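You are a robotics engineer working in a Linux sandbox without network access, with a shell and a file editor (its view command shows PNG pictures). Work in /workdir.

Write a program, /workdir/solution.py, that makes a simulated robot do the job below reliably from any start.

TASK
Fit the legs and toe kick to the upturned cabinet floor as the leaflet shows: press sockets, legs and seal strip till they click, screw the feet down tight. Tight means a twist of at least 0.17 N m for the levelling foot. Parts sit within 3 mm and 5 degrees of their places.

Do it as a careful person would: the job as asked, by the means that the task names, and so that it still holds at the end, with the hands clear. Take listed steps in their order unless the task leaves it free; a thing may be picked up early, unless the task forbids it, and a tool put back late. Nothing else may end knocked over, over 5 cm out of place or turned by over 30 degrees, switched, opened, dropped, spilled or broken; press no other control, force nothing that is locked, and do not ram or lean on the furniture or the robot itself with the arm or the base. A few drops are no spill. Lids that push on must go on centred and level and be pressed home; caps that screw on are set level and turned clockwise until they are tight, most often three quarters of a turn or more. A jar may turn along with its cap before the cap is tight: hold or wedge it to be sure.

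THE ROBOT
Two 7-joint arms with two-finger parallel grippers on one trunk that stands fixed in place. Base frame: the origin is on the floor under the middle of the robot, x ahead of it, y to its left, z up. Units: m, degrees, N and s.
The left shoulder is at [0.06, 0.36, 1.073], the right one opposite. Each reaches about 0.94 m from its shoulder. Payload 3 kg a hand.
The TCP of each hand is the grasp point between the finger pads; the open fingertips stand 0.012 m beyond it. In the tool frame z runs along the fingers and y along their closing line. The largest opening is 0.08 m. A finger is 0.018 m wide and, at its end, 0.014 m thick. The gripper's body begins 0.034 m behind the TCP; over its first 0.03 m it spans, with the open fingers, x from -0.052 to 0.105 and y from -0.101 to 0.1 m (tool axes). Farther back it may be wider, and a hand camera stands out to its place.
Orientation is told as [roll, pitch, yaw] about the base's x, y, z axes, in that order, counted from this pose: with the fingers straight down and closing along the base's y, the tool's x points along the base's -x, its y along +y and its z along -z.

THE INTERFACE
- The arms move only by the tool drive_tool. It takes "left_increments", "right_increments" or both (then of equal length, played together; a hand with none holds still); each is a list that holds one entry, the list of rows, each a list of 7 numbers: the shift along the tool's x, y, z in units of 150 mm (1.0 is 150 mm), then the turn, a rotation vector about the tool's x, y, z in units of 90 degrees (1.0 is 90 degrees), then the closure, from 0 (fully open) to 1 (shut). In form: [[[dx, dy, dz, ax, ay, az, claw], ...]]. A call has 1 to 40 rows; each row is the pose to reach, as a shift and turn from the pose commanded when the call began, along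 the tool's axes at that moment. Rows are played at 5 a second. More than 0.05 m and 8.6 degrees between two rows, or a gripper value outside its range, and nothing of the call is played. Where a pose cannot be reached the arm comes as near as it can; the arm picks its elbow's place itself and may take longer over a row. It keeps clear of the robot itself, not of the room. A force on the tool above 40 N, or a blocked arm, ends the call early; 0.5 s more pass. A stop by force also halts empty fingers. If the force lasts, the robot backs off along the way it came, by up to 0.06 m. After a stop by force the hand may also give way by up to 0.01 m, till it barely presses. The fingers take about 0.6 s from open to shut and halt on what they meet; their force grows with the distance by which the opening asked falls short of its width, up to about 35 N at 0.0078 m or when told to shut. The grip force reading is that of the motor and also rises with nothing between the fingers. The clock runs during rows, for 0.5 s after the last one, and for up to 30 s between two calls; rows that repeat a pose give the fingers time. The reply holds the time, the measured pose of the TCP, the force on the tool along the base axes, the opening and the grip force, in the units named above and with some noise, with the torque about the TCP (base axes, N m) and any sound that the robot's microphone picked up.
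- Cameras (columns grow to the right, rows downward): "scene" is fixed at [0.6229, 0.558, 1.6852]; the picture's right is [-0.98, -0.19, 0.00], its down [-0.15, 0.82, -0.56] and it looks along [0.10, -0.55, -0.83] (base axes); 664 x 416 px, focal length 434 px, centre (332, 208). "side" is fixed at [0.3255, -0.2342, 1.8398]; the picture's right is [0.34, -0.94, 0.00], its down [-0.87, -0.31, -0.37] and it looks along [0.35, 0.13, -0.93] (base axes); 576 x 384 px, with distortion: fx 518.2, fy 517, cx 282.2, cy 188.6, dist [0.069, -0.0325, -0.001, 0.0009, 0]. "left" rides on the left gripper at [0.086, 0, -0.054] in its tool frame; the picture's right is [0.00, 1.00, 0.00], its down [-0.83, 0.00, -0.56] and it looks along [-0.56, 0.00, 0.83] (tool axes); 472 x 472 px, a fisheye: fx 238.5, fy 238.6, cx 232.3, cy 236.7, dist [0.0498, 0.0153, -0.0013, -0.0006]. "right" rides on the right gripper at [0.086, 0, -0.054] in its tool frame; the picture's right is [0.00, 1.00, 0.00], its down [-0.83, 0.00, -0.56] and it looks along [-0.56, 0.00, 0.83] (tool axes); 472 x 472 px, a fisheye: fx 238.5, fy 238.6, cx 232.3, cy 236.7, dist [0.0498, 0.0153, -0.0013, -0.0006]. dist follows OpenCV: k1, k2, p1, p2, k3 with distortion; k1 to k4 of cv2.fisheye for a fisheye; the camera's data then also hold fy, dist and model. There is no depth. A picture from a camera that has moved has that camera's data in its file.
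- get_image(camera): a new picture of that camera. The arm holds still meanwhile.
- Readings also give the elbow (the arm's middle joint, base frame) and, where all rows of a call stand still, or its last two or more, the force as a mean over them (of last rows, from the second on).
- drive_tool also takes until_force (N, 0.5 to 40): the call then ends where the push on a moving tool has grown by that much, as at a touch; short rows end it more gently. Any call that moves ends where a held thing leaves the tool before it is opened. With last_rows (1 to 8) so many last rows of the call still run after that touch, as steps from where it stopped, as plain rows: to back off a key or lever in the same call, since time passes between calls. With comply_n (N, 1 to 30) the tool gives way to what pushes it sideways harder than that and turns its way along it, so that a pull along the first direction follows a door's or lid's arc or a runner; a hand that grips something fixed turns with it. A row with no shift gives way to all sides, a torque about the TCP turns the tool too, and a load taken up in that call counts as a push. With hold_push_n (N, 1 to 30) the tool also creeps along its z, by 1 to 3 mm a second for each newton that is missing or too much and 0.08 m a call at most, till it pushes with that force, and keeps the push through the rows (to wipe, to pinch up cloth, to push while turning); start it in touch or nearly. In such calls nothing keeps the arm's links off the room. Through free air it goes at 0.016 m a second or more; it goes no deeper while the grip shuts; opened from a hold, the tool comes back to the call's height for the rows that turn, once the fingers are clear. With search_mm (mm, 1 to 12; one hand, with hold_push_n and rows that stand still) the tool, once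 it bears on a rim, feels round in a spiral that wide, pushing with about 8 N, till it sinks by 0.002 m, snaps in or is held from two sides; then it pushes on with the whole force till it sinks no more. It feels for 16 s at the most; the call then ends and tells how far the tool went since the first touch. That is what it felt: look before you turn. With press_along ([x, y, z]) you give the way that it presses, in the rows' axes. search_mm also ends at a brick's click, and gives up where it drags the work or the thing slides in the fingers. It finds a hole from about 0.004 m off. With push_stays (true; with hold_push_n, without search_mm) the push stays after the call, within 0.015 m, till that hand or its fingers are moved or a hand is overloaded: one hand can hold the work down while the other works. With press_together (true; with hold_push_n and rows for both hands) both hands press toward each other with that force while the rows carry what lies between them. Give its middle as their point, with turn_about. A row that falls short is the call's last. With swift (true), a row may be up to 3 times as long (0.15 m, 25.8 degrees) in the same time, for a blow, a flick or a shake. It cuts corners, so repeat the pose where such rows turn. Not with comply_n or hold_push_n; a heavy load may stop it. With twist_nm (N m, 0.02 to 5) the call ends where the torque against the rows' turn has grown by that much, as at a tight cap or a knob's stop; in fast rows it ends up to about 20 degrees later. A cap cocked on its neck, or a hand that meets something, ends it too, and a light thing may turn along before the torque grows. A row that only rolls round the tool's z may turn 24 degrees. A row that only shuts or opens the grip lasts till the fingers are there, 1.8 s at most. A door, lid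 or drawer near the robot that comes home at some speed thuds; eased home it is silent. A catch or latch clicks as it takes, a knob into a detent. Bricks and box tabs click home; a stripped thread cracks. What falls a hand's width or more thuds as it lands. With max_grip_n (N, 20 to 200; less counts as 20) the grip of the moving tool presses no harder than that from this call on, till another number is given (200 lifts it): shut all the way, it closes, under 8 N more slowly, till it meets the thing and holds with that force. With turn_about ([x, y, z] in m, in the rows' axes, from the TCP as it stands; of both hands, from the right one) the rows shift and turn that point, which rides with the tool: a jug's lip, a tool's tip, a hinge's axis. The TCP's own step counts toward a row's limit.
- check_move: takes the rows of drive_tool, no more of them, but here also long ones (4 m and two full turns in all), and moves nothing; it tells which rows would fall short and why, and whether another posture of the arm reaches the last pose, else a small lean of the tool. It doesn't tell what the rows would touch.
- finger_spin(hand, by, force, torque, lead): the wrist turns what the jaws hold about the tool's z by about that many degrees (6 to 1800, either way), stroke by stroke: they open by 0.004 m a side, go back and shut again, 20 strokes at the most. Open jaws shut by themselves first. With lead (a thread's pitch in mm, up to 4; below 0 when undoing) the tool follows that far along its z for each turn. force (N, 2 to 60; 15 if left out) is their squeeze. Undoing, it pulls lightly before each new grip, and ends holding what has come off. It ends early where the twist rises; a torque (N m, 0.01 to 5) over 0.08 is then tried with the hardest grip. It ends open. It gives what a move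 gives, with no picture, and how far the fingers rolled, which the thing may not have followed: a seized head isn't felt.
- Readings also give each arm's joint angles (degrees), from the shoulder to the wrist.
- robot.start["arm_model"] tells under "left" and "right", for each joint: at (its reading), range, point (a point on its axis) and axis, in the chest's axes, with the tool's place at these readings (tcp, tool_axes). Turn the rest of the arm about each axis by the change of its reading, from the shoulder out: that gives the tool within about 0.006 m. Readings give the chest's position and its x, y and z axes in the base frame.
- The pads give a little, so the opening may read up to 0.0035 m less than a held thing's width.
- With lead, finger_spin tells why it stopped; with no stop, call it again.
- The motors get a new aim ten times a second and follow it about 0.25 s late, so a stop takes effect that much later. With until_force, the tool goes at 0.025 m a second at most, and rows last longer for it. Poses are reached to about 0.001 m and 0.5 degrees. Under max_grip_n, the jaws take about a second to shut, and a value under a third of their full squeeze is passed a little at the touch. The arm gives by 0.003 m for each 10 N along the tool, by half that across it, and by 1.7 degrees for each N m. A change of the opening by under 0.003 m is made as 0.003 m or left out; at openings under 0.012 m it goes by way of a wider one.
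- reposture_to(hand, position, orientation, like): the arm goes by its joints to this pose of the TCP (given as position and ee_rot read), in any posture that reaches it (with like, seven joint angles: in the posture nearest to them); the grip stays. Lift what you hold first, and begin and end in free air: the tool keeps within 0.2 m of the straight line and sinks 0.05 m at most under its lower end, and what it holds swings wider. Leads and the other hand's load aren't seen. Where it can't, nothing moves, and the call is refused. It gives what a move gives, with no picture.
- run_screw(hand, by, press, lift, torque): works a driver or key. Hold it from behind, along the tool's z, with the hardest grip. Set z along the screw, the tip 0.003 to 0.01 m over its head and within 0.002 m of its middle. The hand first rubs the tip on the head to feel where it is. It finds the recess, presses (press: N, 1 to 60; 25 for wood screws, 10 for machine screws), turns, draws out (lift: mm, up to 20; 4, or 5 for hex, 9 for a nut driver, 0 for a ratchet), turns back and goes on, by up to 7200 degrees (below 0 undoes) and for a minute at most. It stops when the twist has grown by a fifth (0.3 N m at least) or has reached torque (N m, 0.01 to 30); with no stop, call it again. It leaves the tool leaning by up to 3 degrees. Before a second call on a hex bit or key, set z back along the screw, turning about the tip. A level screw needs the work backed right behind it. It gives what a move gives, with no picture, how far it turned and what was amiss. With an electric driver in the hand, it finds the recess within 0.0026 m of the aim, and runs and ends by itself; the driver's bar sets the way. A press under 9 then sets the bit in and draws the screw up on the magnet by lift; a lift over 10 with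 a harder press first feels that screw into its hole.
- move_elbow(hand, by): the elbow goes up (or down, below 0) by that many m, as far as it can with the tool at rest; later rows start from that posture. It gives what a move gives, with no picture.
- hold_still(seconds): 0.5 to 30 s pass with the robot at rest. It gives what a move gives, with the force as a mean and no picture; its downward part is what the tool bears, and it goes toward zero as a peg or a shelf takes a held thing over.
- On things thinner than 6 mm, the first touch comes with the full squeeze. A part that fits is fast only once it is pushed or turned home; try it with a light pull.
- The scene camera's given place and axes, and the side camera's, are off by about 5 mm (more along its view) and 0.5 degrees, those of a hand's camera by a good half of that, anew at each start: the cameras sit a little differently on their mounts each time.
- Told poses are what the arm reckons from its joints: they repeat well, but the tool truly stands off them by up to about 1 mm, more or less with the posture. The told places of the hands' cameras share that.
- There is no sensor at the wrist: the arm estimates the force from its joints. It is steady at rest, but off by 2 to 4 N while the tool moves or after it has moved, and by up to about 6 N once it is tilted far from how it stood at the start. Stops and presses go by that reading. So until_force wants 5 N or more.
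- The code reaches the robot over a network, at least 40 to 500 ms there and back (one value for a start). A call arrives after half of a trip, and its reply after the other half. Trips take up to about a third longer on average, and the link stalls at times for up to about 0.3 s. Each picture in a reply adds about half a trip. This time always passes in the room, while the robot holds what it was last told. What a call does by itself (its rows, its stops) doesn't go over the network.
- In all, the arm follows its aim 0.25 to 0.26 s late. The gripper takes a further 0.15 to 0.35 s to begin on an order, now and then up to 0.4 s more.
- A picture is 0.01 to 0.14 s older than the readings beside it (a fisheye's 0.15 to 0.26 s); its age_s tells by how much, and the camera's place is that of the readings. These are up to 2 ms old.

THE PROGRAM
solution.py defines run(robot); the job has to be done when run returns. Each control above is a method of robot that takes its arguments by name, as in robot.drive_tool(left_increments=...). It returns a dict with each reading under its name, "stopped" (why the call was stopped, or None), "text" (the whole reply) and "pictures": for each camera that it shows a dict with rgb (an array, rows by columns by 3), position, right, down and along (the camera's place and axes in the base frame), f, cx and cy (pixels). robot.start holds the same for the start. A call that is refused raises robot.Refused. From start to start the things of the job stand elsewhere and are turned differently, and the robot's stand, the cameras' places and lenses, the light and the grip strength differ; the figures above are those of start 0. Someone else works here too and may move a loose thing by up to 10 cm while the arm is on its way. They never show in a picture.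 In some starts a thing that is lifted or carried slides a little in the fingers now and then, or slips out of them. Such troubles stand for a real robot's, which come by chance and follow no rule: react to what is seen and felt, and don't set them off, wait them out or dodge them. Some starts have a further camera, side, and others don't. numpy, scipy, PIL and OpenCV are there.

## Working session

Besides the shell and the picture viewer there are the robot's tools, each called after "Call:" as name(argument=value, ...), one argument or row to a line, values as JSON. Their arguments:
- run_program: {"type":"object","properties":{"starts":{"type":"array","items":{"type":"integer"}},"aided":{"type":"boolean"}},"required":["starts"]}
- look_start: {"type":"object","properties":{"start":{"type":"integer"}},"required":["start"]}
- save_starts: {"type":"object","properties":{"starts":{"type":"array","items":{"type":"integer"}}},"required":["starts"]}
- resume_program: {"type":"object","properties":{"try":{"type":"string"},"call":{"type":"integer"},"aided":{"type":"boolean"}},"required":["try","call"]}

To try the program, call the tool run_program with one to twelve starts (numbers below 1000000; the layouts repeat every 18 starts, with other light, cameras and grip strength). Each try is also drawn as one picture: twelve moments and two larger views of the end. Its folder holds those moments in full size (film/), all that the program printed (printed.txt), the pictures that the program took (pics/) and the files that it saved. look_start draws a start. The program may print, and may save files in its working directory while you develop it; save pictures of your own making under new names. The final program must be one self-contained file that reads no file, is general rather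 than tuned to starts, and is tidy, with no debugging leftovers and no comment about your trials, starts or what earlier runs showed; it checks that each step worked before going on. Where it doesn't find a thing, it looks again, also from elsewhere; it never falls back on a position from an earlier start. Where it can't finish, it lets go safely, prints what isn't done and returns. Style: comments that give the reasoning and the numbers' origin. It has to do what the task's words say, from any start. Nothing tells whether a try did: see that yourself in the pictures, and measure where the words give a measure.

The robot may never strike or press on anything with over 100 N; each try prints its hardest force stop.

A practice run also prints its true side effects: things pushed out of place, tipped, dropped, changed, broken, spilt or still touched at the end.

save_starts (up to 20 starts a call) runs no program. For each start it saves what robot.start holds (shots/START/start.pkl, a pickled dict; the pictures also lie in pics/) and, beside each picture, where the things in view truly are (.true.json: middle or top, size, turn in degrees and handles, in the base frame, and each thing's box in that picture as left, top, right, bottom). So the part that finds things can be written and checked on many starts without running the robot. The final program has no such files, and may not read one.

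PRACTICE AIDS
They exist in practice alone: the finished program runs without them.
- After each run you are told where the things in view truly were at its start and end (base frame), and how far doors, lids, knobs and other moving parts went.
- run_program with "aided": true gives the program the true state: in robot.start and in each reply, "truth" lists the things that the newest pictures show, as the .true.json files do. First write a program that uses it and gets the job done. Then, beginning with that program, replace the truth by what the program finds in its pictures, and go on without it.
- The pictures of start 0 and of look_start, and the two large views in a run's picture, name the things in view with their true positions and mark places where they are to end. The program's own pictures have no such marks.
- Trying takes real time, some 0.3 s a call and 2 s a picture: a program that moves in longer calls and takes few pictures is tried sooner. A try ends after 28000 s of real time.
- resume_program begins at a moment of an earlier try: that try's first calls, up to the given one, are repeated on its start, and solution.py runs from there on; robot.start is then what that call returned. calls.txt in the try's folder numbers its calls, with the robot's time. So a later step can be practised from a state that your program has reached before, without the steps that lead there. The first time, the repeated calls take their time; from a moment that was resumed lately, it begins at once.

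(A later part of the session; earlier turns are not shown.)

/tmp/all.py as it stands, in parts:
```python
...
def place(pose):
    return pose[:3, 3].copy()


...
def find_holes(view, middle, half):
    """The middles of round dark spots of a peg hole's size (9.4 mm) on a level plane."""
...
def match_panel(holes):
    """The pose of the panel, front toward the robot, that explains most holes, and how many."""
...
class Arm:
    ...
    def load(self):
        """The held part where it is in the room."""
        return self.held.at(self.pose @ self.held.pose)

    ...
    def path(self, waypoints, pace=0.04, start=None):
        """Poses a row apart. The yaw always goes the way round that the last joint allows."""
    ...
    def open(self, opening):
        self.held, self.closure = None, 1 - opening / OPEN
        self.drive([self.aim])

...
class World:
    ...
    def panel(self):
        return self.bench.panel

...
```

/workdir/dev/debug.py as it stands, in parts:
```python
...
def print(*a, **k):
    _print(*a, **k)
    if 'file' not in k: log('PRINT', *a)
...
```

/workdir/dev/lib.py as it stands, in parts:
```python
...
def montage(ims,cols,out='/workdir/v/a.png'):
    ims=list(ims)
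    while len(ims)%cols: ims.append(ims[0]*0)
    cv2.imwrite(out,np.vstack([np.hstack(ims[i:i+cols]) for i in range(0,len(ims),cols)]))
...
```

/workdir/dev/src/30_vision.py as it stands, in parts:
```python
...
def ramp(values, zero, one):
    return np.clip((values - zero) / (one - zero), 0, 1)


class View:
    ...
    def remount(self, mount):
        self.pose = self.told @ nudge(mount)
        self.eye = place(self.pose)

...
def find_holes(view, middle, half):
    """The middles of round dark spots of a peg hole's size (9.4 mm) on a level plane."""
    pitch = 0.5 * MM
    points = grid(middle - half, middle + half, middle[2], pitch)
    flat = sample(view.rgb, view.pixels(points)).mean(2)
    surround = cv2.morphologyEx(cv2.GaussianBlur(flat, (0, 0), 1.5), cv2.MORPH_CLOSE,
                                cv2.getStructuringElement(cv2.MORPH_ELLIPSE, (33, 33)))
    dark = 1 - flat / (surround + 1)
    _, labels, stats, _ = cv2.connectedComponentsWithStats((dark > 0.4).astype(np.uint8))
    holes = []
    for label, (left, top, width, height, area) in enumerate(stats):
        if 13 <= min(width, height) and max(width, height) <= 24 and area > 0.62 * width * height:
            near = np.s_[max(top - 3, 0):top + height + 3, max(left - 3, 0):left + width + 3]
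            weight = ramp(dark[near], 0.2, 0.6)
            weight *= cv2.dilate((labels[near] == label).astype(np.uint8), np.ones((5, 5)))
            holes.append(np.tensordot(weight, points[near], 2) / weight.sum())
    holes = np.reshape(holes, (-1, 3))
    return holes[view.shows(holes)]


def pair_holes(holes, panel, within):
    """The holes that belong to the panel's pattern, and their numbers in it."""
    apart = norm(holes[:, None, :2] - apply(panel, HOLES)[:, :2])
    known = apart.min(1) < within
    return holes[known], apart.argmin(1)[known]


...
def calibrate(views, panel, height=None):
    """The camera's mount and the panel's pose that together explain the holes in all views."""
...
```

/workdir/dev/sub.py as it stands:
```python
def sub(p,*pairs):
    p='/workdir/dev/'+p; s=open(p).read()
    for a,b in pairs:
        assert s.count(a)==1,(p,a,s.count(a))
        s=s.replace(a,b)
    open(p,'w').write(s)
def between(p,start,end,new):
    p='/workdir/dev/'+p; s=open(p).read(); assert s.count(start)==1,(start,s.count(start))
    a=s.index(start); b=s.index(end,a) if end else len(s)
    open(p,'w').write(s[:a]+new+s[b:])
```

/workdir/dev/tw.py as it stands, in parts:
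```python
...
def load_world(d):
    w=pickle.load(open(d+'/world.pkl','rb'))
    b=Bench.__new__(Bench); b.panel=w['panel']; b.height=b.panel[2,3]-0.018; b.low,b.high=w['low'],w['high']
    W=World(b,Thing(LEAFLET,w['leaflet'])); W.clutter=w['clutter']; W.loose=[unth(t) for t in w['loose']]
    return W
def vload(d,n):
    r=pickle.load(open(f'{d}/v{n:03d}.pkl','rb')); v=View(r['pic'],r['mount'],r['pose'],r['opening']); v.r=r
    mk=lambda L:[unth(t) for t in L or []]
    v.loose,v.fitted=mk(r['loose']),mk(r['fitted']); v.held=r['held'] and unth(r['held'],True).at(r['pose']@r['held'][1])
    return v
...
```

Call:
run_program(
  starts=[18,19,20,21,22,23,24,25,26,27,28,29],
  aided=true,
)

```text
start 18: the program ran to its end; ended at 1712 s after 893 calls; force stops 0; side effects: none; picture: runs/029_start18/film.png
truly, at the start (base frame, m): toe kick board middle [0.692, -0.389, 0.76], turned 180.0 degrees; leg socket middle [0.612, 0.118, 0.74], turned 137.0 degrees; leg socket middle [0.781, 0.343, 0.74], turned -28.0 degrees; leg socket middle [0.708, 0.124, 0.74], turned 65.0 degrees; leg socket middle [0.925, 0.328, 0.74], turned -129.0 degrees; cabinet leg middle [0.706, 0.285, 0.736], turned -97.0 degrees; cabinet leg middle [0.811, 0.249, 0.736], turned 162.0 degrees; cabinet leg middle [0.917, 0.25, 0.736], turned 176.0 degrees; cabinet leg middle [0.606, 0.234, 0.736], turned 99.0 degrees; levelling foot middle [0.583, -0.266, 0.736], turned -176.0 degrees; levelling foot middle [0.652, -0.294, 0.736], turned -93.0 degrees; levelling foot middle [0.784, -0.295, 0.736], turned 34.0 degrees; levelling foot middle [0.891, -0.347, 0.736], turned -23.0 degrees; floor seal strip middle [0.7, -0.488, 0.73], turned 171.0 degrees; cabinet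 floor panel middle [0.688, -0.085, 0.729], turned -90.0 degrees; cabinet leg leaflet middle [0.934, -0.025, 0.853], turned -90.0 degrees
truly, at the end (base frame, m): toe kick board middle [0.629, -0.087, 0.778], turned -90.0 degrees; leg socket middle [0.772, 0.009, 0.748], turned -180.0 degrees; leg socket middle [0.642, 0.009, 0.748], turned -90.0 degrees; leg socket middle [0.772, -0.181, 0.748], turned 90.0 degrees; leg socket middle [0.642, -0.181, 0.748], turned 180.0 degrees; cabinet leg middle [0.772, 0.009, 0.783], turned 45.0 degrees; cabinet leg middle [0.772, -0.181, 0.783], turned 60.0 degrees; cabinet leg middle [0.642, -0.181, 0.783], turned -18.0 degrees; cabinet leg middle [0.642, 0.009, 0.783], turned -75.0 degrees; levelling foot middle [0.772, -0.181, 0.824], turned -146.0 degrees; levelling foot middle [0.642, -0.181, 0.824], turned -128.0 degrees; levelling foot middle [0.772, 0.009, 0.824], turned -41.0 degrees; levelling foot middle [0.642, 0.009, 0.824], turned 112.0 degrees; floor seal strip middle [0.604, -0.087, 0.818], turned -90.0 degrees; door plank middle [0.655, 0.578, 0.732], turned 0.0 degrees; door plank middle [0.655, 0.503, 0.732], turned 0.0 degrees
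Trouble: the socket slipped out of the left hand.
Trouble: the leg slipped out of the left hand.
Trouble: the toe kick slipped out of the right hand.
Trouble: the foot slipped out of the right hand.
Trouble: the foot slipped out of the right hand.
Trouble: the foot is not where it was.
Trouble: the seal strip slipped out of the right hand.
Trouble: the seal strip slipped out of the right hand.
All parts are fitted.

start 19: the program ran to its end; ended at 3564 s after 1495 calls; force stops 0; side effects: none; picture: runs/029_start19/film.png
truly, at the start (base frame, m): toe kick board middle [0.774, -0.395, 0.76], turned -179.0 degrees; leg socket middle [0.568, 0.316, 0.74], turned 157.0 degrees; leg socket middle [0.768, 0.132, 0.74], turned -166.0 degrees; leg socket middle [0.561, 0.197, 0.74], turned 110.0 degrees; leg socket middle [0.677, 0.357, 0.74], turned -87.0 degrees; cabinet leg middle [0.671, 0.221, 0.736], turned 48.0 degrees; cabinet leg middle [0.785, 0.236, 0.736], turned 95.0 degrees; cabinet leg middle [0.934, 0.252, 0.736], turned 170.0 degrees; cabinet leg middle [0.811, 0.355, 0.736], turned 75.0 degrees; levelling foot middle [0.571, -0.28, 0.736], turned -108.0 degrees; levelling foot middle [0.656, -0.285, 0.736], turned -74.0 degrees; levelling foot middle [0.742, -0.285, 0.736], turned -110.0 degrees; levelling foot middle [0.869, -0.288, 0.736], turned -110.0 degrees; floor seal strip middle [0.68, -0.502, 0.73], turned 0.0 degrees; cabinet floor panel middle [0.688, -0.085, 0.729], turned -90.0 degrees
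truly, at the end (base frame, m): toe kick board middle [0.631, -0.085, 0.778], turned -90.0 degrees; leg socket middle [0.774, 0.01, 0.748], turned 180.0 degrees; leg socket middle [0.644, 0.01, 0.748], turned 180.0 degrees; leg socket middle [0.773, -0.18, 0.748], turned 90.0 degrees; leg socket middle [0.643, -0.18, 0.748], turned 180.0 degrees; cabinet leg middle [0.774, 0.01, 0.783], turned 45.0 degrees; cabinet leg middle [0.773, -0.18, 0.783], turned 60.0 degrees; cabinet leg middle [0.643, -0.18, 0.783], turned 24.0 degrees; cabinet leg middle [0.644, 0.01, 0.783], turned -134.0 degrees; levelling foot middle [0.773, -0.18, 0.824], turned -4.0 degrees; levelling foot middle [0.774, 0.01, 0.824], turned -78.0 degrees; levelling foot middle [0.644, 0.01, 0.824], turned -154.0 degrees; levelling foot middle [0.643, -0.18, 0.824], turned 25.0 degrees; floor seal strip middle [0.605, -0.085, 0.818], turned 90.0 degrees; door plank middle [0.655, 0.578, 0.732], turned 0.0 degrees; door plank middle [0.655, 0.503, 0.732], turned 0.0 degrees
Trouble: the socket slipped out of the left hand.
Trouble: the socket slipped out of the right hand.
Trouble: the leg slipped out of the left hand.
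Trouble: the leg slipped out of the left hand.
Trouble: the foot slipped out of the right hand.
Trouble: the foot is not where it was.
Trouble: the foot is not where it was.
Trouble: the foot slipped out of the right hand.
Trouble: no foot is in sight and in reach.
Trouble: no foot is in sight and in reach.
Trouble: no foot is in sight and in reach.
Trouble: no foot is in sight and in reach.
Trouble: no foot is in sight and in reach.
Trouble: no foot is in sight and in reach.
Trouble: no foot is in sight and in reach.
All parts are fitted.

start 20: the program ran to its end; ended at 4276 s after 1693 calls; force stops 0; side effects: cl strip on the floor; picture: runs/029_start20/film.png
truly, at the start (base frame, m): toe kick board middle [0.835, -0.404, 0.76], turned -3.0 degrees; leg socket middle [0.575, 0.106, 0.74], turned 58.0 degrees; leg socket middle [0.715, 0.319, 0.74], turned 19.0 degrees; leg socket middle [0.637, 0.349, 0.74], turned 171.0 degrees; leg socket middle [0.686, 0.203, 0.74], turned 111.0 degrees; cabinet leg middle [0.69, 0.129, 0.736], turned 2.0 degrees; cabinet leg middle [0.606, 0.26, 0.736], turned -91.0 degrees; cabinet leg middle [0.805, 0.243, 0.736], turned 19.0 degrees; cabinet leg middle [0.876, 0.356, 0.736], turned -41.0 degrees; levelling foot middle [0.611, -0.287, 0.736], turned 30.0 degrees; levelling foot middle [0.721, -0.287, 0.736], turned -70.0 degrees; levelling foot middle [0.628, -0.395, 0.736], turned -101.0 degrees; levelling foot middle [0.827, -0.311, 0.736], turned 26.0 degrees; floor seal strip middle [0.714, -0.489, 0.73], turned 3.0 degrees; cabinet floor panel middle [0.688, -0.085, 0.729], turned -90.0 degrees; door plank middle [0.655, 0.428, 0.732], turned 0.0 degrees
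truly, at the end (base frame, m): toe kick board middle [0.63, -0.085, 0.778], turned -90.0 degrees; leg socket middle [0.773, 0.009, 0.748], turned 90.0 degrees; leg socket middle [0.643, 0.01, 0.748], turned 0.0 degrees; leg socket middle [0.642, -0.18, 0.748], turned 89.0 degrees; leg socket middle [0.772, -0.181, 0.748], turned 90.0 degrees; cabinet leg middle [0.643, 0.01, 0.783], turned -70.0 degrees; cabinet leg middle [0.773, 0.009, 0.783], turned 45.0 degrees; cabinet leg middle [0.772, -0.181, 0.783], turned -34.0 degrees; cabinet leg middle [0.642, -0.18, 0.783], turned 59.0 degrees; levelling foot middle [0.772, -0.181, 0.824], turned 135.0 degrees; levelling foot middle [0.643, 0.01, 0.824], turned 49.0 degrees; levelling foot middle [0.642, -0.18, 0.824], turned -149.0 degrees; levelling foot middle [0.773, 0.009, 0.824], turned 86.0 degrees; floor seal strip middle [0.276, -0.261, 0.01], turned -164.0 degrees; door plank middle [0.655, 0.578, 0.732], turned 0.0 degrees; door plank middle [0.655, 0.503, 0.732], turned 0.0 degrees
Trouble: the leg slipped out of the left hand.
Trouble: the leg slipped out of the left hand.
Trouble: the toe kick slipped out of the right hand.
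Trouble: the foot slipped out of the right hand.
Trouble: the foot slipped out of the right hand.
Trouble: the seal strip slipped out of the right hand.
Trouble: the seal strip slipped out of the right hand.
Trouble: the seal strip slipped out of the right hand.
Trouble: no seal strip is in sight and in reach.
Trouble: no seal strip is in sight and in reach.
Trouble: no seal strip is in sight and in reach.
Trouble: no seal strip is in sight and in reach.
Trouble: no seal strip is in sight and in reach.
Trouble: no seal strip is in sight and in reach.
Trouble: no seal strip is in sight and in reach.
Trouble: no seal strip is in sight and in reach.
Trouble: no seal strip is in sight and in reach.
Trouble: no seal strip is in sight and in reach.
Trouble: no seal strip is in sight and in reach.
Trouble: no seal strip is in sight and in reach.
Trouble: no seal strip is in sight and in reach.
Trouble: no seal strip is in sight and in reach.
Not done: seal strip.

start 21: the program ran to its end; ended at 1484 s after 667 calls; force stops 0; side effects: none; picture: runs/029_start21/film.png
truly, at the start (base frame, m): toe kick board middle [0.684, -0.389, 0.76], turned -176.0 degrees; leg socket middle [0.731, 0.275, 0.74], turned 33.0 degrees; leg socket middle [0.693, 0.123, 0.74], turned 85.0 degrees; leg socket middle [0.771, 0.124, 0.74], turned 23.0 degrees; leg socket middle [0.687, 0.357, 0.74], turned 13.0 degrees; cabinet leg middle [0.598, 0.17, 0.736], turned 71.0 degrees; cabinet leg middle [0.931, 0.374, 0.736], turned 160.0 degrees; cabinet leg middle [0.845, 0.251, 0.736], turned -104.0 degrees; cabinet leg middle [0.582, 0.3, 0.736], turned -14.0 degrees; levelling foot middle [0.58, -0.274, 0.736], turned 147.0 degrees; levelling foot middle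 [0.677, -0.289, 0.736], turned -92.0 degrees; levelling foot middle [0.768, -0.291, 0.736], turned -77.0 degrees; levelling foot middle [0.896, -0.35, 0.736], turned -98.0 degrees; floor seal strip middle [0.761, -0.484, 0.73], turned -4.0 degrees; door plank middle [0.655, 0.428, 0.732], turned 0.0 degrees; cabinet floor panel middle [0.688, -0.085, 0.729], turned -90.0 degrees
truly, at the end (base frame, m): toe kick board middle [0.63, -0.086, 0.778], turned -90.0 degrees; leg socket middle [0.772, 0.009, 0.748], turned 90.0 degrees; leg socket middle [0.772, -0.181, 0.748], turned 0.0 degrees; leg socket middle [0.642, 0.009, 0.748], turned 0.0 degrees; leg socket middle [0.642, -0.181, 0.748], turned 91.0 degrees; cabinet leg middle [0.772, 0.009, 0.783], turned -60.0 degrees; cabinet leg middle [0.642, -0.181, 0.783], turned 71.0 degrees; cabinet leg middle [0.642, 0.009, 0.783], turned 59.0 degrees; cabinet leg middle [0.772, -0.181, 0.783], turned 60.0 degrees; levelling foot middle [0.772, -0.181, 0.824], turned -153.0 degrees; levelling foot middle [0.772, 0.009, 0.824], turned 4.0 degrees; levelling foot middle [0.793, -0.274, 0.746], turned -86.0 degrees; levelling foot middle [0.642, 0.009, 0.824], turned 82.0 degrees; floor seal strip middle [0.761, -0.484, 0.73], turned -4.0 degrees; door plank middle [0.655, 0.578, 0.732], turned 0.0 degrees; door plank middle [0.655, 0.503, 0.732], turned 0.0 degrees
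Trouble: the socket slipped out of the left hand.
Trouble: the socket slipped out of the right hand.
Trouble: the socket is not where it was.
Trouble: the foot slipped out of the right hand.
Trouble: no foot is in sight and in reach.
Trouble: no foot is in sight and in reach.
Trouble: no foot is in sight and in reach.
Trouble: no foot is in sight and in reach.
Trouble: no foot is in sight and in reach.
Trouble: no foot is in sight and in reach.
Trouble: no foot is in sight and in reach.
Trouble: no foot is in sight and in reach.
Trouble: no foot is in sight and in reach.
Trouble: no foot is in sight and in reach.
Trouble: no foot is in sight and in reach.
Trouble: no foot is in sight and in reach.
Trouble: no foot is in sight and in reach.
Trouble: no foot is in sight and in reach.
Trouble: no foot is in sight and in reach.
Trouble: no foot is in sight and in reach.
Trouble: no foot is in sight and in reach.
Trouble: no foot is in sight and in reach.
Trouble: no foot is in sight and in reach.
Trouble: no foot is in sight and in reach.
Not done: foot, seal strip.

start 22: the program ran to its end; ended at 78 s after 34 calls; force stops 0; side effects: none; picture: runs/029_start22/film.png
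truly, at the start (base frame, m): toe kick board middle [0.694, -0.404, 0.76], turned 178.0 degrees; leg socket middle [0.689, 0.338, 0.74], turned 41.0 degrees; leg socket middle [0.57, 0.112, 0.74], turned 34.0 degrees; leg socket middle [0.579, 0.207, 0.74], turned 27.0 degrees; leg socket middle [0.572, 0.306, 0.74], turned 163.0 degrees; cabinet leg middle [0.731, 0.132, 0.736], turned -48.0 degrees; cabinet leg middle [0.873, 0.308, 0.736], turned 26.0 degrees; cabinet leg middle [0.755, 0.226, 0.736], turned -128.0 degrees; cabinet leg middle [0.654, 0.209, 0.736], turned -79.0 degrees; levelling foot middle [0.579, -0.321, 0.736], turned 86.0 degrees; levelling foot middle [0.678, -0.322, 0.736], turned -97.0 degrees; levelling foot middle [0.765, -0.311, 0.736], turned -94.0 degrees; levelling foot middle [0.94, -0.311, 0.736], turned -102.0 degrees; floor seal strip middle [0.665, -0.491, 0.73], turned 8.0 degrees; cabinet floor panel middle [0.688, -0.085, 0.729], turned -90.0 degrees; door plank middle [0.655, 0.428, 0.732], turned 0.0 degrees
truly, at the end (base frame, m): toe kick board middle [0.694, -0.404, 0.76], turned 178.0 degrees; leg socket middle [0.689, 0.338, 0.74], turned 41.0 degrees; leg socket middle [0.57, 0.112, 0.74], turned 34.0 degrees; leg socket middle [0.579, 0.207, 0.74], turned 27.0 degrees; leg socket middle [0.572, 0.306, 0.74], turned 163.0 degrees; cabinet leg middle [0.731, 0.132, 0.736], turned -48.0 degrees; cabinet leg middle [0.873, 0.308, 0.736], turned 26.0 degrees; cabinet leg middle [0.755, 0.226, 0.736], turned -128.0 degrees; cabinet leg middle [0.654, 0.209, 0.736], turned -79.0 degrees; levelling foot middle [0.579, -0.321, 0.736], turned 86.0 degrees; levelling foot middle [0.678, -0.322, 0.736], turned -97.0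 degrees; levelling foot middle [0.765, -0.311, 0.736], turned -94.0 degrees; levelling foot middle [0.94, -0.311, 0.736], turned -102.0 degrees; floor seal strip middle [0.665, -0.491, 0.73], turned 8.0 degrees; door plank middle [0.655, 0.578, 0.732], turned 0.0 degrees; door plank middle [0.655, 0.503, 0.732], turned 0.0 degrees
Trouble: the cabinet floor was not found.
Trouble: the cabinet floor was not found.
Trouble: the cabinet floor was not found.
Not done: socket, socket, socket, socket, leg, leg, leg, leg, toe kick, foot, foot, foot, foot, seal strip.

start 23: the program ran to its end; ended at 4387 s after 1552 calls; force stops 0; side effects: cl foot3 on the floor; picture: runs/029_start23/film.png
truly, at the start (base frame, m): toe kick board middle [0.79, -0.484, 0.76], turned 180.0 degrees; leg socket middle [0.741, 0.1, 0.74], turned 60.0 degrees; leg socket middle [0.674, 0.196, 0.74], turned -105.0 degrees; leg socket middle [0.688, 0.299, 0.74], turned -173.0 degrees; leg socket middle [0.91, 0.328, 0.74], turned 113.0 degrees; cabinet leg middle [0.616, 0.061, 0.736], turned -171.0 degrees; cabinet leg middle [0.58, 0.201, 0.736], turned -133.0 degrees; cabinet leg middle [0.774, 0.206, 0.736], turned 171.0 degrees; cabinet leg middle [0.837, 0.081, 0.736], turned 97.0 degrees; levelling foot middle [0.721, -0.399, 0.736], turned -67.0 degrees; levelling foot middle [0.735, -0.323, 0.736], turned -87.0 degrees; levelling foot middle [0.803, -0.37, 0.736], turned -2.0 degrees; levelling foot middle [0.902, -0.366, 0.736], turned -21.0 degrees; floor seal strip middle [0.747, -0.548, 0.73], turned -1.0 degrees; door plank middle [0.705, 0.378, 0.732], turned 0.0 degrees; cabinet floor panel middle [0.738, -0.135, 0.729], turned -90.0 degrees
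truly, at the end (base frame, m): toe kick board middle [0.736, -0.292, 0.782], turned -116.0 degrees; leg socket middle [0.824, -0.04, 0.748], turned 0.0 degrees; leg socket middle [0.824, -0.23, 0.748], turned -90.0 degrees; leg socket middle [0.694, -0.039, 0.748], turned 180.0 degrees; leg socket middle [0.694, -0.229, 0.748], turned 0.0 degrees; cabinet leg middle [0.694, -0.039, 0.783], turned 75.0 degrees; cabinet leg middle [0.824, -0.04, 0.783], turned 160.0 degrees; cabinet leg middle [0.824, -0.23, 0.783], turned 45.0 degrees; cabinet leg middle [0.694, -0.229, 0.783], turned 73.0 degrees; levelling foot middle [0.739, -0.413, 0.736], turned -74.0 degrees; levelling foot middle [0.808, -0.435, 0.742], turned 158.0 degrees; levelling foot middle [1.064, -0.608, 0.021], turned 111.0 degrees; levelling foot middle [0.902, -0.366, 0.736], turned -21.0 degrees; floor seal strip middle [0.747, -0.548, 0.73], turned -1.0 degrees; door plank middle [0.705, 0.528, 0.732], turned 0.0 degrees; door plank middle [0.705, 0.453, 0.732], turned 0.0 degrees
Trouble: the socket slipped out of the left hand.
Trouble: the leg slipped out of the right hand.
Trouble: the leg is not where it was.
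Trouble: the toe kick slipped out of the right hand.
Trouble: no toe kick is in sight and in reach.
Trouble: no toe kick is in sight and in reach.
Trouble: no toe kick is in sight and in reach.
Trouble: no toe kick is in sight and in reach.
Trouble: no toe kick is in sight and in reach.
Trouble: no toe kick is in sight and in reach.
Trouble: no toe kick is in sight and in reach.
Trouble: no toe kick is in sight and in reach.
Trouble: no toe kick is in sight and in reach.
Trouble: no toe kick is in sight and in reach.
Trouble: no toe kick is in sight and in reach.
Trouble: no toe kick is in sight and in reach.
Trouble: no toe kick is in sight and in reach.
Trouble: no toe kick is in sight and in reach.
Trouble: no toe kick is in sight and in reach.
Trouble: no toe kick is in sight and in reach.
Trouble: no toe kick is in sight and in reach.
Trouble: no toe kick is in sight and in reach.
Not done: toe kick, foot, foot, foot, foot, seal strip.

start 24: the program ran to its end; ended at 2131 s after 986 calls; force stops 0; side effects: none; picture: runs/029_start24/film.png
truly, at the start (base frame, m): toe kick board middle [0.816, -0.4, 0.76], turned -176.0 degrees; leg socket middle [0.726, 0.339, 0.74], turned -105.0 degrees; leg socket middle [0.56, 0.312, 0.74], turned -2.0 degrees; leg socket middle [0.809, 0.323, 0.74], turned 104.0 degrees; leg socket middle [0.78, 0.206, 0.74], turned -167.0 degrees; cabinet leg middle [0.705, 0.252, 0.736], turned -76.0 degrees; cabinet leg middle [0.749, 0.105, 0.736], turned -24.0 degrees; cabinet leg middle [0.918, 0.258, 0.736], turned -51.0 degrees; cabinet leg middle [0.628, 0.107, 0.736], turned 12.0 degrees; levelling foot middle [0.579, -0.347, 0.736], turned 168.0 degrees; levelling foot middle [0.659, -0.312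, 0.736], turned -97.0 degrees; levelling foot middle [0.755, -0.278, 0.736], turned -103.0 degrees; levelling foot middle [0.865, -0.29, 0.736], turned -106.0 degrees; floor seal strip middle [0.663, -0.472, 0.73], turned 179.0 degrees; cabinet floor panel middle [0.688, -0.085, 0.729], turned -90.0 degrees
truly, at the end (base frame, m): toe kick board middle [0.63, -0.086, 0.778], turned -90.0 degrees; leg socket middle [0.643, 0.009, 0.748], turned -90.0 degrees; leg socket middle [0.773, 0.009, 0.748], turned 91.0 degrees; leg socket middle [0.642, -0.181, 0.748], turned 90.0 degrees; leg socket middle [0.772, -0.181, 0.748], turned 180.0 degrees; cabinet leg middle [0.773, 0.009, 0.783], turned 34.0 degrees; cabinet leg middle [0.772, -0.181, 0.783], turned 17.0 degrees; cabinet leg middle [0.642, -0.181, 0.783], turned -46.0 degrees; cabinet leg middle [0.643, 0.009, 0.783], turned 4.0 degrees; levelling foot middle [0.773, 0.009, 0.824], turned -27.0 degrees; levelling foot middle [0.772, -0.181, 0.824], turned 8.0 degrees; levelling foot middle [0.823, -0.058, 0.75], turned -86.0 degrees; levelling foot middle [0.704, -0.063, 0.764], turned 52.0 degrees; floor seal strip middle [0.663, -0.472, 0.73], turned 179.0 degrees; door plank middle [0.655, 0.578, 0.732], turned 0.0 degrees; door plank middle [0.655, 0.503, 0.732], turned 0.0 degrees
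Trouble: the socket is not where it was.
Trouble: the socket slipped out of the left hand.
Trouble: the socket slipped out of the left hand.
Trouble: the socket slipped out of the right hand.
Trouble: the socket slipped out of the right hand.
Trouble: the leg slipped out of the right hand.
Trouble: the leg slipped out of the left hand.
Trouble: the toe kick slipped out of the right hand.
Trouble: no toe kick is in sight and in reach.
Trouble: the toe kick is not where it was.
Trouble: the foot slipped out of the right hand.
Trouble: the foot slipped out of the right hand.
Trouble: no foot is in sight and in reach.
Trouble: no foot is in sight and in reach.
Trouble: no foot is in sight and in reach.
Trouble: no foot is in sight and in reach.
Trouble: no foot is in sight and in reach.
Trouble: no foot is in sight and in reach.
Trouble: no foot is in sight and in reach.
Trouble: no foot is in sight and in reach.
Trouble: no foot is in sight and in reach.
Trouble: no foot is in sight and in reach.
Trouble: no foot is in sight and in reach.
Trouble: no foot is in sight and in reach.
Trouble: no foot is in sight and in reach.
Trouble: no foot is in sight and in reach.
Trouble: no foot is in sight and in reach.
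Trouble: no foot is in sight and in reach.
Trouble: no foot is in sight and in reach.
Trouble: no foot is in sight and in reach.
Not done: foot, foot, seal strip.

start 25: the program ran to its end; ended at 3216 s after 1074 calls; force stops 0; side effects: none; picture: runs/029_start25/film.png
truly, at the start (base frame, m): toe kick board middle [0.72, -0.403, 0.76], turned 1.0 degrees; leg socket middle [0.608, 0.094, 0.74], turned 176.0 degrees; leg socket middle [0.862, 0.374, 0.74], turned -59.0 degrees; leg socket middle [0.721, 0.099, 0.74], turned -88.0 degrees; leg socket middle [0.651, 0.319, 0.74], turned 153.0 degrees; cabinet leg middle [0.755, 0.205, 0.736], turned -135.0 degrees; cabinet leg middle [0.658, 0.185, 0.736], turned -17.0 degrees; cabinet leg middle [0.727, 0.321, 0.736], turned 83.0 degrees; cabinet leg middle [0.559, 0.224, 0.736], turned -3.0 degrees; levelling foot middle [0.537, -0.309, 0.736], turned 40.0 degrees; levelling foot middle [0.663, -0.292, 0.736], turned -3.0 degrees; levelling foot middle [0.731, -0.271, 0.736], turned 178.0 degrees; levelling foot middle [0.911, -0.276, 0.736], turned -113.0 degrees; floor seal strip middle [0.66, -0.476, 0.73], turned -176.0 degrees; cabinet floor panel middle [0.688, -0.085, 0.729], turned -90.0 degrees
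truly, at the end (base frame, m): toe kick board middle [0.662, -0.317, 0.741], turned 0.0 degrees; leg socket middle [0.774, -0.18, 0.748], turned 90.0 degrees; leg socket middle [0.644, -0.181, 0.748], turned -180.0 degrees; leg socket middle [0.773, 0.01, 0.748], turned 1.0 degrees; leg socket middle [0.643, 0.009, 0.748], turned 90.0 degrees; cabinet leg middle [0.643, 0.009, 0.783], turned 72.0 degrees; cabinet leg middle [0.774, -0.18, 0.783], turned -14.0 degrees; cabinet leg middle [0.644, -0.181, 0.783], turned 60.0 degrees; cabinet leg middle [0.773, 0.01, 0.783], turned -45.0 degrees; levelling foot middle [0.52, -0.302, 0.736], turned 52.0 degrees; levelling foot middle [0.663, -0.292, 0.736], turned -3.0 degrees; levelling foot middle [0.728, -0.267, 0.736], turned 179.0 degrees; levelling foot middle [0.911, -0.276, 0.736], turned -113.0 degrees; floor seal strip middle [0.66, -0.476, 0.73], turned -176.0 degrees; door plank middle [0.655, 0.578, 0.732], turned 0.0 degrees; door plank middle [0.655, 0.503, 0.732], turned 0.0 degrees
Trouble: the socket slipped out of the left hand.
Trouble: the leg slipped out of the right hand.
Trouble: the leg is not where it was.
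Trouble: the leg is not where it was.
Trouble: the leg is not where it was.
Trouble: the leg is not where it was.
Trouble: the leg is not where it was.
Trouble: the leg is not where it was.
Trouble: the leg is not where it was.
Trouble: the leg is not where it was.
Trouble: the leg is not where it was.
Trouble: the leg is not where it was.
Trouble: the right hand did not get hold of the toe kick.
Trouble: the toe kick is not where it was.
Trouble: the toe kick is not where it was.
Trouble: the toe kick is not where it was.
Trouble: the toe kick is not where it was.
Trouble: the toe kick is not where it was.
Trouble: the toe kick is not where it was.
Trouble: the toe kick is not where it was.
Trouble: the toe kick is not where it was.
Trouble: the toe kick is not where it was.
Trouble: the toe kick is not where it was.
Trouble: the toe kick is not where it was.
Trouble: the toe kick is not where it was.
Trouble: the toe kick is not where it was.
Trouble: the toe kick is not where it was.
Trouble: the toe kick is not where it was.
Trouble: the toe kick is not where it was.
Trouble: the toe kick is not where it was.
Trouble: the toe kick is not where it was.
Trouble: the toe kick is not where it was.
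Not done: toe kick, foot, foot, foot, foot, seal strip.

start 26: the program ran to its end; ended at 1122 s after 525 calls; force stops 0; side effects: none; picture: runs/029_start26/film.png
truly, at the start (base frame, m): toe kick board middle [0.681, -0.393, 0.76], turned -178.0 degrees; leg socket middle [0.816, 0.348, 0.74], turned -81.0 degrees; leg socket middle [0.701, 0.274, 0.74], turned -105.0 degrees; leg socket middle [0.55, 0.223, 0.74], turned 177.0 degrees; leg socket middle [0.785, 0.196, 0.74], turned -160.0 degrees; cabinet leg middle [0.93, 0.314, 0.736], turned -72.0 degrees; cabinet leg middle [0.59, 0.336, 0.736], turned 153.0 degrees; cabinet leg middle [0.567, 0.162, 0.736], turned 143.0 degrees; cabinet leg middle [0.672, 0.167, 0.736], turned -98.0 degrees; levelling foot middle [0.577, -0.301, 0.736], turned 92.0 degrees; levelling foot middle [0.671, -0.309, 0.736], turned -104.0 degrees; levelling foot middle [0.76, -0.3, 0.736], turned -112.0 degrees; levelling foot middle [0.862, -0.304, 0.736], turned 176.0 degrees; floor seal strip middle [0.699, -0.484, 0.73], turned 7.0 degrees; door plank middle [0.655, 0.428, 0.732], turned 0.0 degrees; cabinet floor panel middle [0.688, -0.085, 0.729], turned -90.0 degrees
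truly, at the end (base frame, m): toe kick board middle [0.681, -0.393, 0.76], turned -178.0 degrees; leg socket middle [0.642, 0.01, 0.748], turned -90.0 degrees; leg socket middle [0.705, 0.396, 0.747], turned 178.0 degrees; leg socket middle [0.772, 0.01, 0.748], turned -180.0 degrees; leg socket middle [0.773, -0.179, 0.748], turned -180.0 degrees; cabinet leg middle [0.93, 0.314, 0.736], turned -72.0 degrees; cabinet leg middle [0.59, 0.336, 0.736], turned 153.0 degrees; cabinet leg middle [0.567, 0.162, 0.736], turned 143.0 degrees; cabinet leg middle [0.635, 0.172, 0.736], turned 172.0 degrees; levelling foot middle [0.577, -0.301, 0.736], turned 92.0 degrees; levelling foot middle [0.671, -0.309, 0.736], turned -104.0 degrees; levelling foot middle [0.76, -0.3, 0.736], turned -112.0 degrees; levelling foot middle [0.862, -0.304, 0.736], turned 176.0 degrees; floor seal strip middle [0.699, -0.484, 0.73], turned 7.0 degrees; door plank middle [0.655, 0.578, 0.732], turned 0.0 degrees; door plank middle [0.655, 0.503, 0.732], turned 0.0 degrees
Trouble: the socket slipped out of the left hand.
Trouble: the socket slipped out of the left hand.
Trouble: the left hand did not get hold of the socket.
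Trouble: the socket is not where it was.
Trouble: the socket is not where it was.
Trouble: the socket is not where it was.
Trouble: the socket is not where it was.
Trouble: the left hand did not get hold of the socket.
Trouble: the socket is not where it was.
Trouble: the socket is not where it was.
Trouble: the left hand met something on its way to the socket.
Trouble: the socket is not where it was.
Trouble: the socket is not where it was.
Trouble: the socket is not where it was.
Trouble: the socket is not where it was.
Trouble: the socket is not where it was.
Trouble: the socket is not where it was.
Trouble: the socket is not where it was.
Trouble: the socket is not where it was.
Trouble: the socket is not where it was.
Trouble: the socket is not where it was.
Trouble: the socket is not where it was.
Trouble: the socket is not where it was.
Not done: socket, leg, leg, leg, leg, toe kick, foot, foot, foot, foot, seal strip.

start 27: the program ran to its end; ended at 3944 s after 1517 calls; force stops 0; side effects: cl foot1 on the floor; picture: runs/029_start27/film.png
truly, at the start (base frame, m): toe kick board middle [0.695, -0.394, 0.76], turned -178.0 degrees; leg socket middle [0.568, 0.125, 0.74], turned 178.0 degrees; leg socket middle [0.606, 0.356, 0.74], turned -10.0 degrees; leg socket middle [0.805, 0.375, 0.74], turned 102.0 degrees; leg socket middle [0.786, 0.248, 0.74], turned -164.0 degrees; cabinet leg middle [0.784, 0.142, 0.736], turned -46.0 degrees; cabinet leg middle [0.579, 0.253, 0.736], turned -100.0 degrees; cabinet leg middle [0.659, 0.111, 0.736], turned -130.0 degrees; cabinet leg middle [0.68, 0.222, 0.736], turned -83.0 degrees; levelling foot middle [0.56, -0.284, 0.736], turned -70.0 degrees; levelling foot middle [0.647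, -0.278, 0.736], turned 50.0 degrees; levelling foot middle [0.744, -0.301, 0.736], turned -114.0 degrees; levelling foot middle [0.884, -0.345, 0.736], turned -39.0 degrees; floor seal strip middle [0.707, -0.47, 0.73], turned 1.0 degrees; door plank middle [0.655, 0.428, 0.732], turned 0.0 degrees; cabinet floor panel middle [0.688, -0.085, 0.729], turned -90.0 degrees
truly, at the end (base frame, m): toe kick board middle [0.624, -0.178, 0.765], turned -114.0 degrees; leg socket middle [0.773, 0.01, 0.748], turned -180.0 degrees; leg socket middle [0.642, -0.18, 0.748], turned -90.0 degrees; leg socket middle [0.772, -0.18, 0.748], turned 90.0 degrees; leg socket middle [0.643, 0.01, 0.748], turned 180.0 degrees; cabinet leg middle [0.773, 0.01, 0.783], turned 44.0 degrees; cabinet leg middle [0.643, 0.01, 0.783], turned 75.0 degrees; cabinet leg middle [0.642, -0.18, 0.783], turned -130.0 degrees; cabinet leg middle [0.772, -0.18, 0.783], turned 60.0 degrees; levelling foot middle [0.822, 0.19, 0.026], turned 104.0 degrees; levelling foot middle [0.647, -0.278, 0.736], turned 50.0 degrees; levelling foot middle [0.744, -0.301, 0.736], turned -114.0 degrees; levelling foot middle [0.884, -0.345, 0.736], turned -39.0 degrees; floor seal strip middle [0.707, -0.47, 0.73], turned 1.0 degrees; door plank middle [0.655, 0.578, 0.732], turned 0.0 degrees; door plank middle [0.655, 0.503, 0.732], turned 0.0 degrees
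Trouble: the socket slipped out of the left hand.
Trouble: the leg slipped out of the right hand.
Trouble: the toe kick slipped out of the right hand.
Trouble: no toe kick is in sight and in reach.
Trouble: no toe kick is in sight and in reach.
Trouble: no toe kick is in sight and in reach.
Trouble: no toe kick is in sight and in reach.
Trouble: no toe kick is in sight and in reach.
Trouble: no toe kick is in sight and in reach.
Trouble: no toe kick is in sight and in reach.
Trouble: no toe kick is in sight and in reach.
Trouble: no toe kick is in sight and in reach.
Trouble: no toe kick is in sight and in reach.
Trouble: no toe kick is in sight and in reach.
Trouble: no toe kick is in sight and in reach.
Trouble: no toe kick is in sight and in reach.
Trouble: no toe kick is in sight and in reach.
Trouble: no toe kick is in sight and in reach.
Trouble: no toe kick is in sight and in reach.
Trouble: no toe kick is in sight and in reach.
Trouble: no toe kick is in sight and in reach.
Not done: toe kick, foot, foot, foot, foot, seal strip.

start 28: the program ran to its end; ended at 4595 s after 1542 calls; force stops 0; side effects: cl foot1 on the floor; picture: runs/029_start28/film.png
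truly, at the start (base frame, m): toe kick board middle [0.682, -0.394, 0.76], turned 178.0 degrees; leg socket middle [0.684, 0.332, 0.74], turned 15.0 degrees; leg socket middle [0.758, 0.195, 0.74], turned -103.0 degrees; leg socket middle [0.615, 0.221, 0.74], turned 15.0 degrees; leg socket middle [0.583, 0.129, 0.74], turned 42.0 degrees; cabinet leg middle [0.577, 0.346, 0.736], turned 132.0 degrees; cabinet leg middle [0.55, 0.221, 0.736], turned 103.0 degrees; cabinet leg middle [0.822, 0.306, 0.736], turned 132.0 degrees; cabinet leg middle [0.933, 0.234, 0.736], turned -3.0 degrees; levelling foot middle [0.586, -0.291, 0.736], turned 50.0 degrees; levelling foot middle [0.681, -0.268, 0.736], turned -90.0 degrees; levelling foot middle [0.779, -0.28, 0.736], turned -80.0 degrees; levelling foot middle [0.913, -0.359, 0.736], turned 57.0 degrees; floor seal strip middle [0.772, -0.478, 0.73], turned -3.0 degrees; cabinet floor panel middle [0.688, -0.085, 0.729], turned -90.0 degrees; door plank middle [0.655, 0.428, 0.732], turned 0.0 degrees
truly, at the end (base frame, m): toe kick board middle [0.69, -0.301, 0.75], turned -117.0 degrees; leg socket middle [0.644, -0.181, 0.748], turned -90.0 degrees; leg socket middle [0.644, 0.009, 0.748], turned -90.0 degrees; leg socket middle [0.774, -0.181, 0.748], turned -1.0 degrees; leg socket middle [0.774, 0.009, 0.748], turned 90.0 degrees; cabinet leg middle [0.774, -0.181, 0.783], turned 94.0 degrees; cabinet leg middle [0.774, 0.009, 0.783], turned -60.0 degrees; cabinet leg middle [0.644, 0.009, 0.783], turned -105.0 degrees; cabinet leg middle [0.644, -0.181, 0.783], turned 58.0 degrees; levelling foot middle [0.692, -0.311, 0.016], turned 119.0 degrees; levelling foot middle [0.719, -0.296, 0.736], turned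 -91.0 degrees; levelling foot middle [0.779, -0.28, 0.736], turned -80.0 degrees; levelling foot middle [0.913, -0.359, 0.736], turned 57.0 degrees; floor seal strip middle [0.772, -0.478, 0.73], turned -3.0 degrees; door plank middle [0.655, 0.578, 0.732], turned 0.0 degrees; door plank middle [0.655, 0.503, 0.732], turned 0.0 degrees
Trouble: the socket slipped out of the left hand.
Trouble: the leg slipped out of the left hand.
Trouble: the leg slipped out of the left hand.
Trouble: the toe kick slipped out of the right hand.
Trouble: no toe kick is in sight and in reach.
Trouble: no toe kick is in sight and in reach.
Trouble: no toe kick is in sight and in reach.
Trouble: no toe kick is in sight and in reach.
Trouble: no toe kick is in sight and in reach.
Trouble: no toe kick is in sight and in reach.
Trouble: no toe kick is in sight and in reach.
Trouble: no toe kick is in sight and in reach.
Trouble: no toe kick is in sight and in reach.
Trouble: no toe kick is in sight and in reach.
Trouble: no toe kick is in sight and in reach.
Trouble: no toe kick is in sight and in reach.
Trouble: no toe kick is in sight and in reach.
Trouble: no toe kick is in sight and in reach.
Trouble: no toe kick is in sight and in reach.
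Trouble: no toe kick is in sight and in reach.
Trouble: no toe kick is in sight and in reach.
Trouble: no toe kick is in sight and in reach.
Not done: toe kick, foot, foot, foot, foot, seal strip.

start 29: the program ran to its end; ended at 2916 s after 1409 calls; force stops 0; side effects: none; picture: runs/029_start29/film.png
truly, at the start (base frame, m): toe kick board middle [0.696, -0.375, 0.76], turned -178.0 degrees; leg socket middle [0.673, 0.2, 0.74], turned 136.0 degrees; leg socket middle [0.606, 0.108, 0.74], turned 35.0 degrees; leg socket middle [0.735, 0.355, 0.74], turned 120.0 degrees; leg socket middle [0.779, 0.198, 0.74], turned 171.0 degrees; cabinet leg middle [0.771, 0.116, 0.736], turned 149.0 degrees; cabinet leg middle [0.786, 0.284, 0.736], turned 112.0 degrees; cabinet leg middle [0.611, 0.289, 0.736], turned -41.0 degrees; cabinet leg middle [0.93, 0.255, 0.736], turned -77.0 degrees; levelling foot middle [0.579, -0.278, 0.736], turned -4.0 degrees; levelling foot middle [0.658, -0.261, 0.736], turned -91.0 degrees; levelling foot middle [0.737, -0.264, 0.736], turned 84.0 degrees; levelling foot middle [0.917, -0.317, 0.736], turned 7.0 degrees; floor seal strip middle [0.745, -0.463, 0.73], turned 10.0 degrees; cabinet floor panel middle [0.688, -0.085, 0.729], turned -90.0 degrees; door plank middle [0.655, 0.428, 0.732], turned 0.0 degrees
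truly, at the end (base frame, m): toe kick board middle [0.629, -0.084, 0.8], turned -90.0 degrees; leg socket middle [0.773, 0.011, 0.748], turned -180.0 degrees; leg socket middle [0.774, -0.179, 0.748], turned 0.0 degrees; leg socket middle [0.644, -0.18, 0.748], turned -180.0 degrees; leg socket middle [0.643, 0.01, 0.748], turned -180.0 degrees; cabinet leg middle [0.774, -0.179, 0.783], turned 126.0 degrees; cabinet leg middle [0.643, 0.01, 0.783], turned -179.0 degrees; cabinet leg middle [0.773, 0.011, 0.783], turned 45.0 degrees; cabinet leg middle [0.644, -0.18, 0.783], turned 94.0 degrees; levelling foot middle [0.579, -0.278, 0.736], turned -4.0 degrees; levelling foot middle [0.658, -0.261, 0.736], turned -91.0 degrees; levelling foot middle [0.737, -0.264, 0.736], turned 84.0 degrees; levelling foot middle [0.917, -0.317, 0.736], turned 7.0 degrees; floor seal strip middle [0.745, -0.463, 0.73], turned 10.0 degrees; door plank middle [0.655, 0.578, 0.732], turned 0.0 degrees; door plank middle [0.655, 0.503, 0.732], turned 0.0 degrees
Trouble: the socket slipped out of the left hand.
Trouble: the leg is not where it was.
Trouble: the leg is not where it was.
Trouble: the toe kick slipped out of the right hand.
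Trouble: the toe kick slipped out of the left hand.
Trouble: no toe kick is in sight and in reach.
Trouble: no toe kick is in sight and in reach.
Trouble: no toe kick is in sight and in reach.
Trouble: no toe kick is in sight and in reach.
Trouble: no toe kick is in sight and in reach.
Trouble: no toe kick is in sight and in reach.
Trouble: no toe kick is in sight and in reach.
Trouble: no toe kick is in sight and in reach.
Trouble: no toe kick is in sight and in reach.
Trouble: no toe kick is in sight and in reach.
Trouble: no toe kick is in sight and in reach.
Trouble: no toe kick is in sight and in reach.
Trouble: no toe kick is in sight and in reach.
Trouble: no toe kick is in sight and in reach.
Trouble: no toe kick is in sight and in reach.
Trouble: no toe kick is in sight and in reach.
Not done: toe kick, foot, foot, foot, foot, seal strip.
```

```bash
cd /workdir/dev; cat > t34.py <<'E'
from tw import *
d='../runs/029_start22'
ims=[]
for n in range(4):
    v=vload(d,n); ims.append(cv2.rotate(v.rgb[...,::-1].astype(np.uint8),cv2.ROTATE_180))
    x,y,_=place(v.r['pose'])
    for below in (0.34,):
        middle=np.array([x+0.17,y,1.08-below]); h=find_holes(v,middle,0.3); print(n,len(h),match_panel(h)[1])
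montage(ims,2)
E
python3 t34.py
```

```text
0 9 6
1 12 12
2 5 4
3 7 4
```

View /workdir/v/a.png

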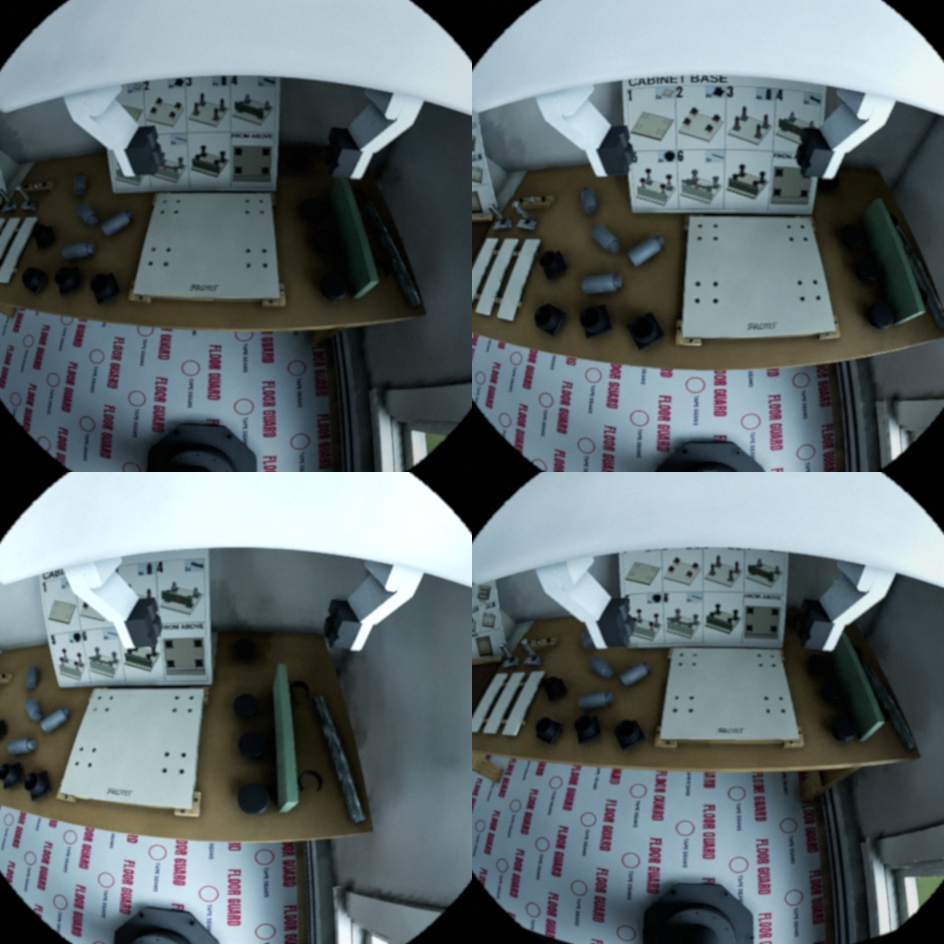

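```bash
cd /workdir/dev; cat > t35.py <<'E'
from tw import *
from multiprocessing import Pool
def one(d):
    v=vload(d,0); x,y,_=place(v.r['pose']); out=[]
    for below in (0.34,0.38,0.30):
        h=find_holes(v,np.array([x+0.17,y,1.08-below]),0.3); p,c=match_panel(h); out.append((len(h),c))
        if below==0.34: p0=p
    s=''
    if os.path.exists(d+'/world.pkl'):
        W=load_world(d); views=[vload(d,n) for n in range(1,7)]
        for v in views: v.remount(np.zeros(6))
        cnt=[len(pair_holes(find_holes(v,place(p0),0.17),p0,0.013)[0]) for v in views]
        r=calibrate(views,p0,W.panel[2,3]); m=pickle.load(open(d+'/world.pkl','rb'))['mounts'][1]
        s=f'{cnt} '+(str(((r[0]-m)*[1e3,1e3,1e3,1,1,1]).round(1)) if r else 'FAIL')
    return d[-11:],out,s
for r in Pool(2).map(one,sorted(glob.glob('../runs/02[89]*'))): print(*r)
E
python3 - <<'E'
from sub import *
sub('src/30_vision.py',("""    _, labels, stats, _ = cv2.connectedComponentsWithStats((dark > 0.4).astype(np.uint8))
""","""    # Blur makes a far hole pale, so each spot is measured against its own darkest point.
    dark /= np.maximum(cv2.dilate(cv2.GaussianBlur(dark, (0, 0), 2), np.ones((31, 31))), 0.25)
    _, labels, stats, _ = cv2.connectedComponentsWithStats((dark > 0.55).astype(np.uint8))
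"""),("max(width, height) <= 24 and","max(width, height) <= 28 and"),("ramp(dark[near], 0.2, 0.6)","ramp(dark[near], 0.3, 0.75)"))
E
python3 t35.py
```

```text
028_start10 [(28, 16), (36, 6), (28, 6)] [14, 14, 16, 15, 16, 14] [-0.  0. -0.  0.  0. -0.]
028_start11 [(25, 16), (25, 6), (26, 6)] [13, 14, 16, 14, 16, 15] [ 0.  0. -0.  0. -0. -0.]
028_start12 [(29, 16), (32, 6), (25, 6)] [13, 13, 16, 15, 16, 7] [ 0. -0. -0.  0.  0. -0.]
028_start13 [(28, 16), (26, 6), (25, 6)] [13, 13, 16, 14, 16, 14] [ 0.  0. -0.  0. -0.  0.]
028_start14 [(30, 16), (31, 6), (28, 6)] [14, 14, 16, 14, 16, 14] [-0.  0.  0.  0.  0. -0.]
028_start15 [(31, 16), (36, 6), (21, 6)] [13, 14, 16, 15, 16, 15] [-0.  0. -0.  0.  0. -0.]
028_start16 [(27, 16), (37, 6), (23, 6)] [13, 13, 16, 14, 16, 14] [ 0.  0. -0.  0.  0. -0.]
028_start17 [(35, 16), (34, 6), (24, 6)] [14, 14, 16, 14, 16, 14] [ 0.  0. -0.  0.  0. -0.]
/028_start5 [(26, 16), (24, 6), (24, 6)] [13, 13, 16, 14, 16, 14] [-0. -0.  0. -0.  0.  0.]
/028_start7 [(29, 16), (30, 6), (27, 6)] [13, 14, 16, 14, 16, 10] [-0.   0.1 -0.   0.   0.  -0. ]
/028_start8 [(24, 16), (29, 6), (20, 6)] [16, 14, 14, 16, 15, 16] [-0.3 -0.6  0.1 -0.1  0.1 -0. ]
/028_start9 [(33, 16), (31, 6), (29, 6)] [14, 14, 16, 14, 16, 14] [-0.   0.1 -0.   0.   0.  -0. ]
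029_start18 [(29, 16), (28, 6), (25, 6)] [14, 13, 16, 14, 16, 14] [ 0.   0.1 -0.   0.   0.  -0. ]
029_start19 [(28, 16), (27, 6), (26, 6)] [13, 14, 16, 14, 16, 14] [ 0.  0. -0.  0.  0. -0.]
029_start20 [(27, 16), (30, 6), (30, 6)] [13, 13, 16, 14, 16, 14] [-0.  0. -0.  0.  0. -0.]
029_start21 [(28, 16), (38, 6), (27, 7)] [14, 14, 16, 15, 16, 15] [ 0.  0. -0. -0. -0. -0.]
029_start22 [(30, 16), (35, 6), (24, 6)] 
029_start23 [(22, 16), (21, 6), (23, 6)] [14, 14, 16, 14, 16, 14] [-0.  0. -0.  0.  0.  0.]
029_start24 [(39, 16), (30, 6), (26, 6)] [14, 14, 16, 14, 16, 15] [ 0.  0. -0.  0.  0. -0.]
029_start25 [(26, 16), (27, 6), (28, 6)] [16, 13, 13, 16, 14, 16] [ 0.1 -0.2  0.  -0.  -0.  -0. ]
029_start26 [(27, 16), (28, 6), (29, 6)] [14, 14, 16, 15, 16, 15] [ 0. -0. -0. -0.  0.  0.]
029_start27 [(30, 16), (28, 6), (24, 6)] [13, 14, 16, 14, 16, 14] [-0.  0. -0.  0.  0. -0.]
029_start28 [(34, 16), (39, 6), (38, 6)] [14, 14, 16, 14, 16, 15] [ 0.  0. -0.  0. -0.  0.]
029_start29 [(24, 16), (28, 6), (21, 6)] [14, 14, 16, 15, 16, 15] [ 0.   0.1 -0.   0.   0.  -0. ]
```

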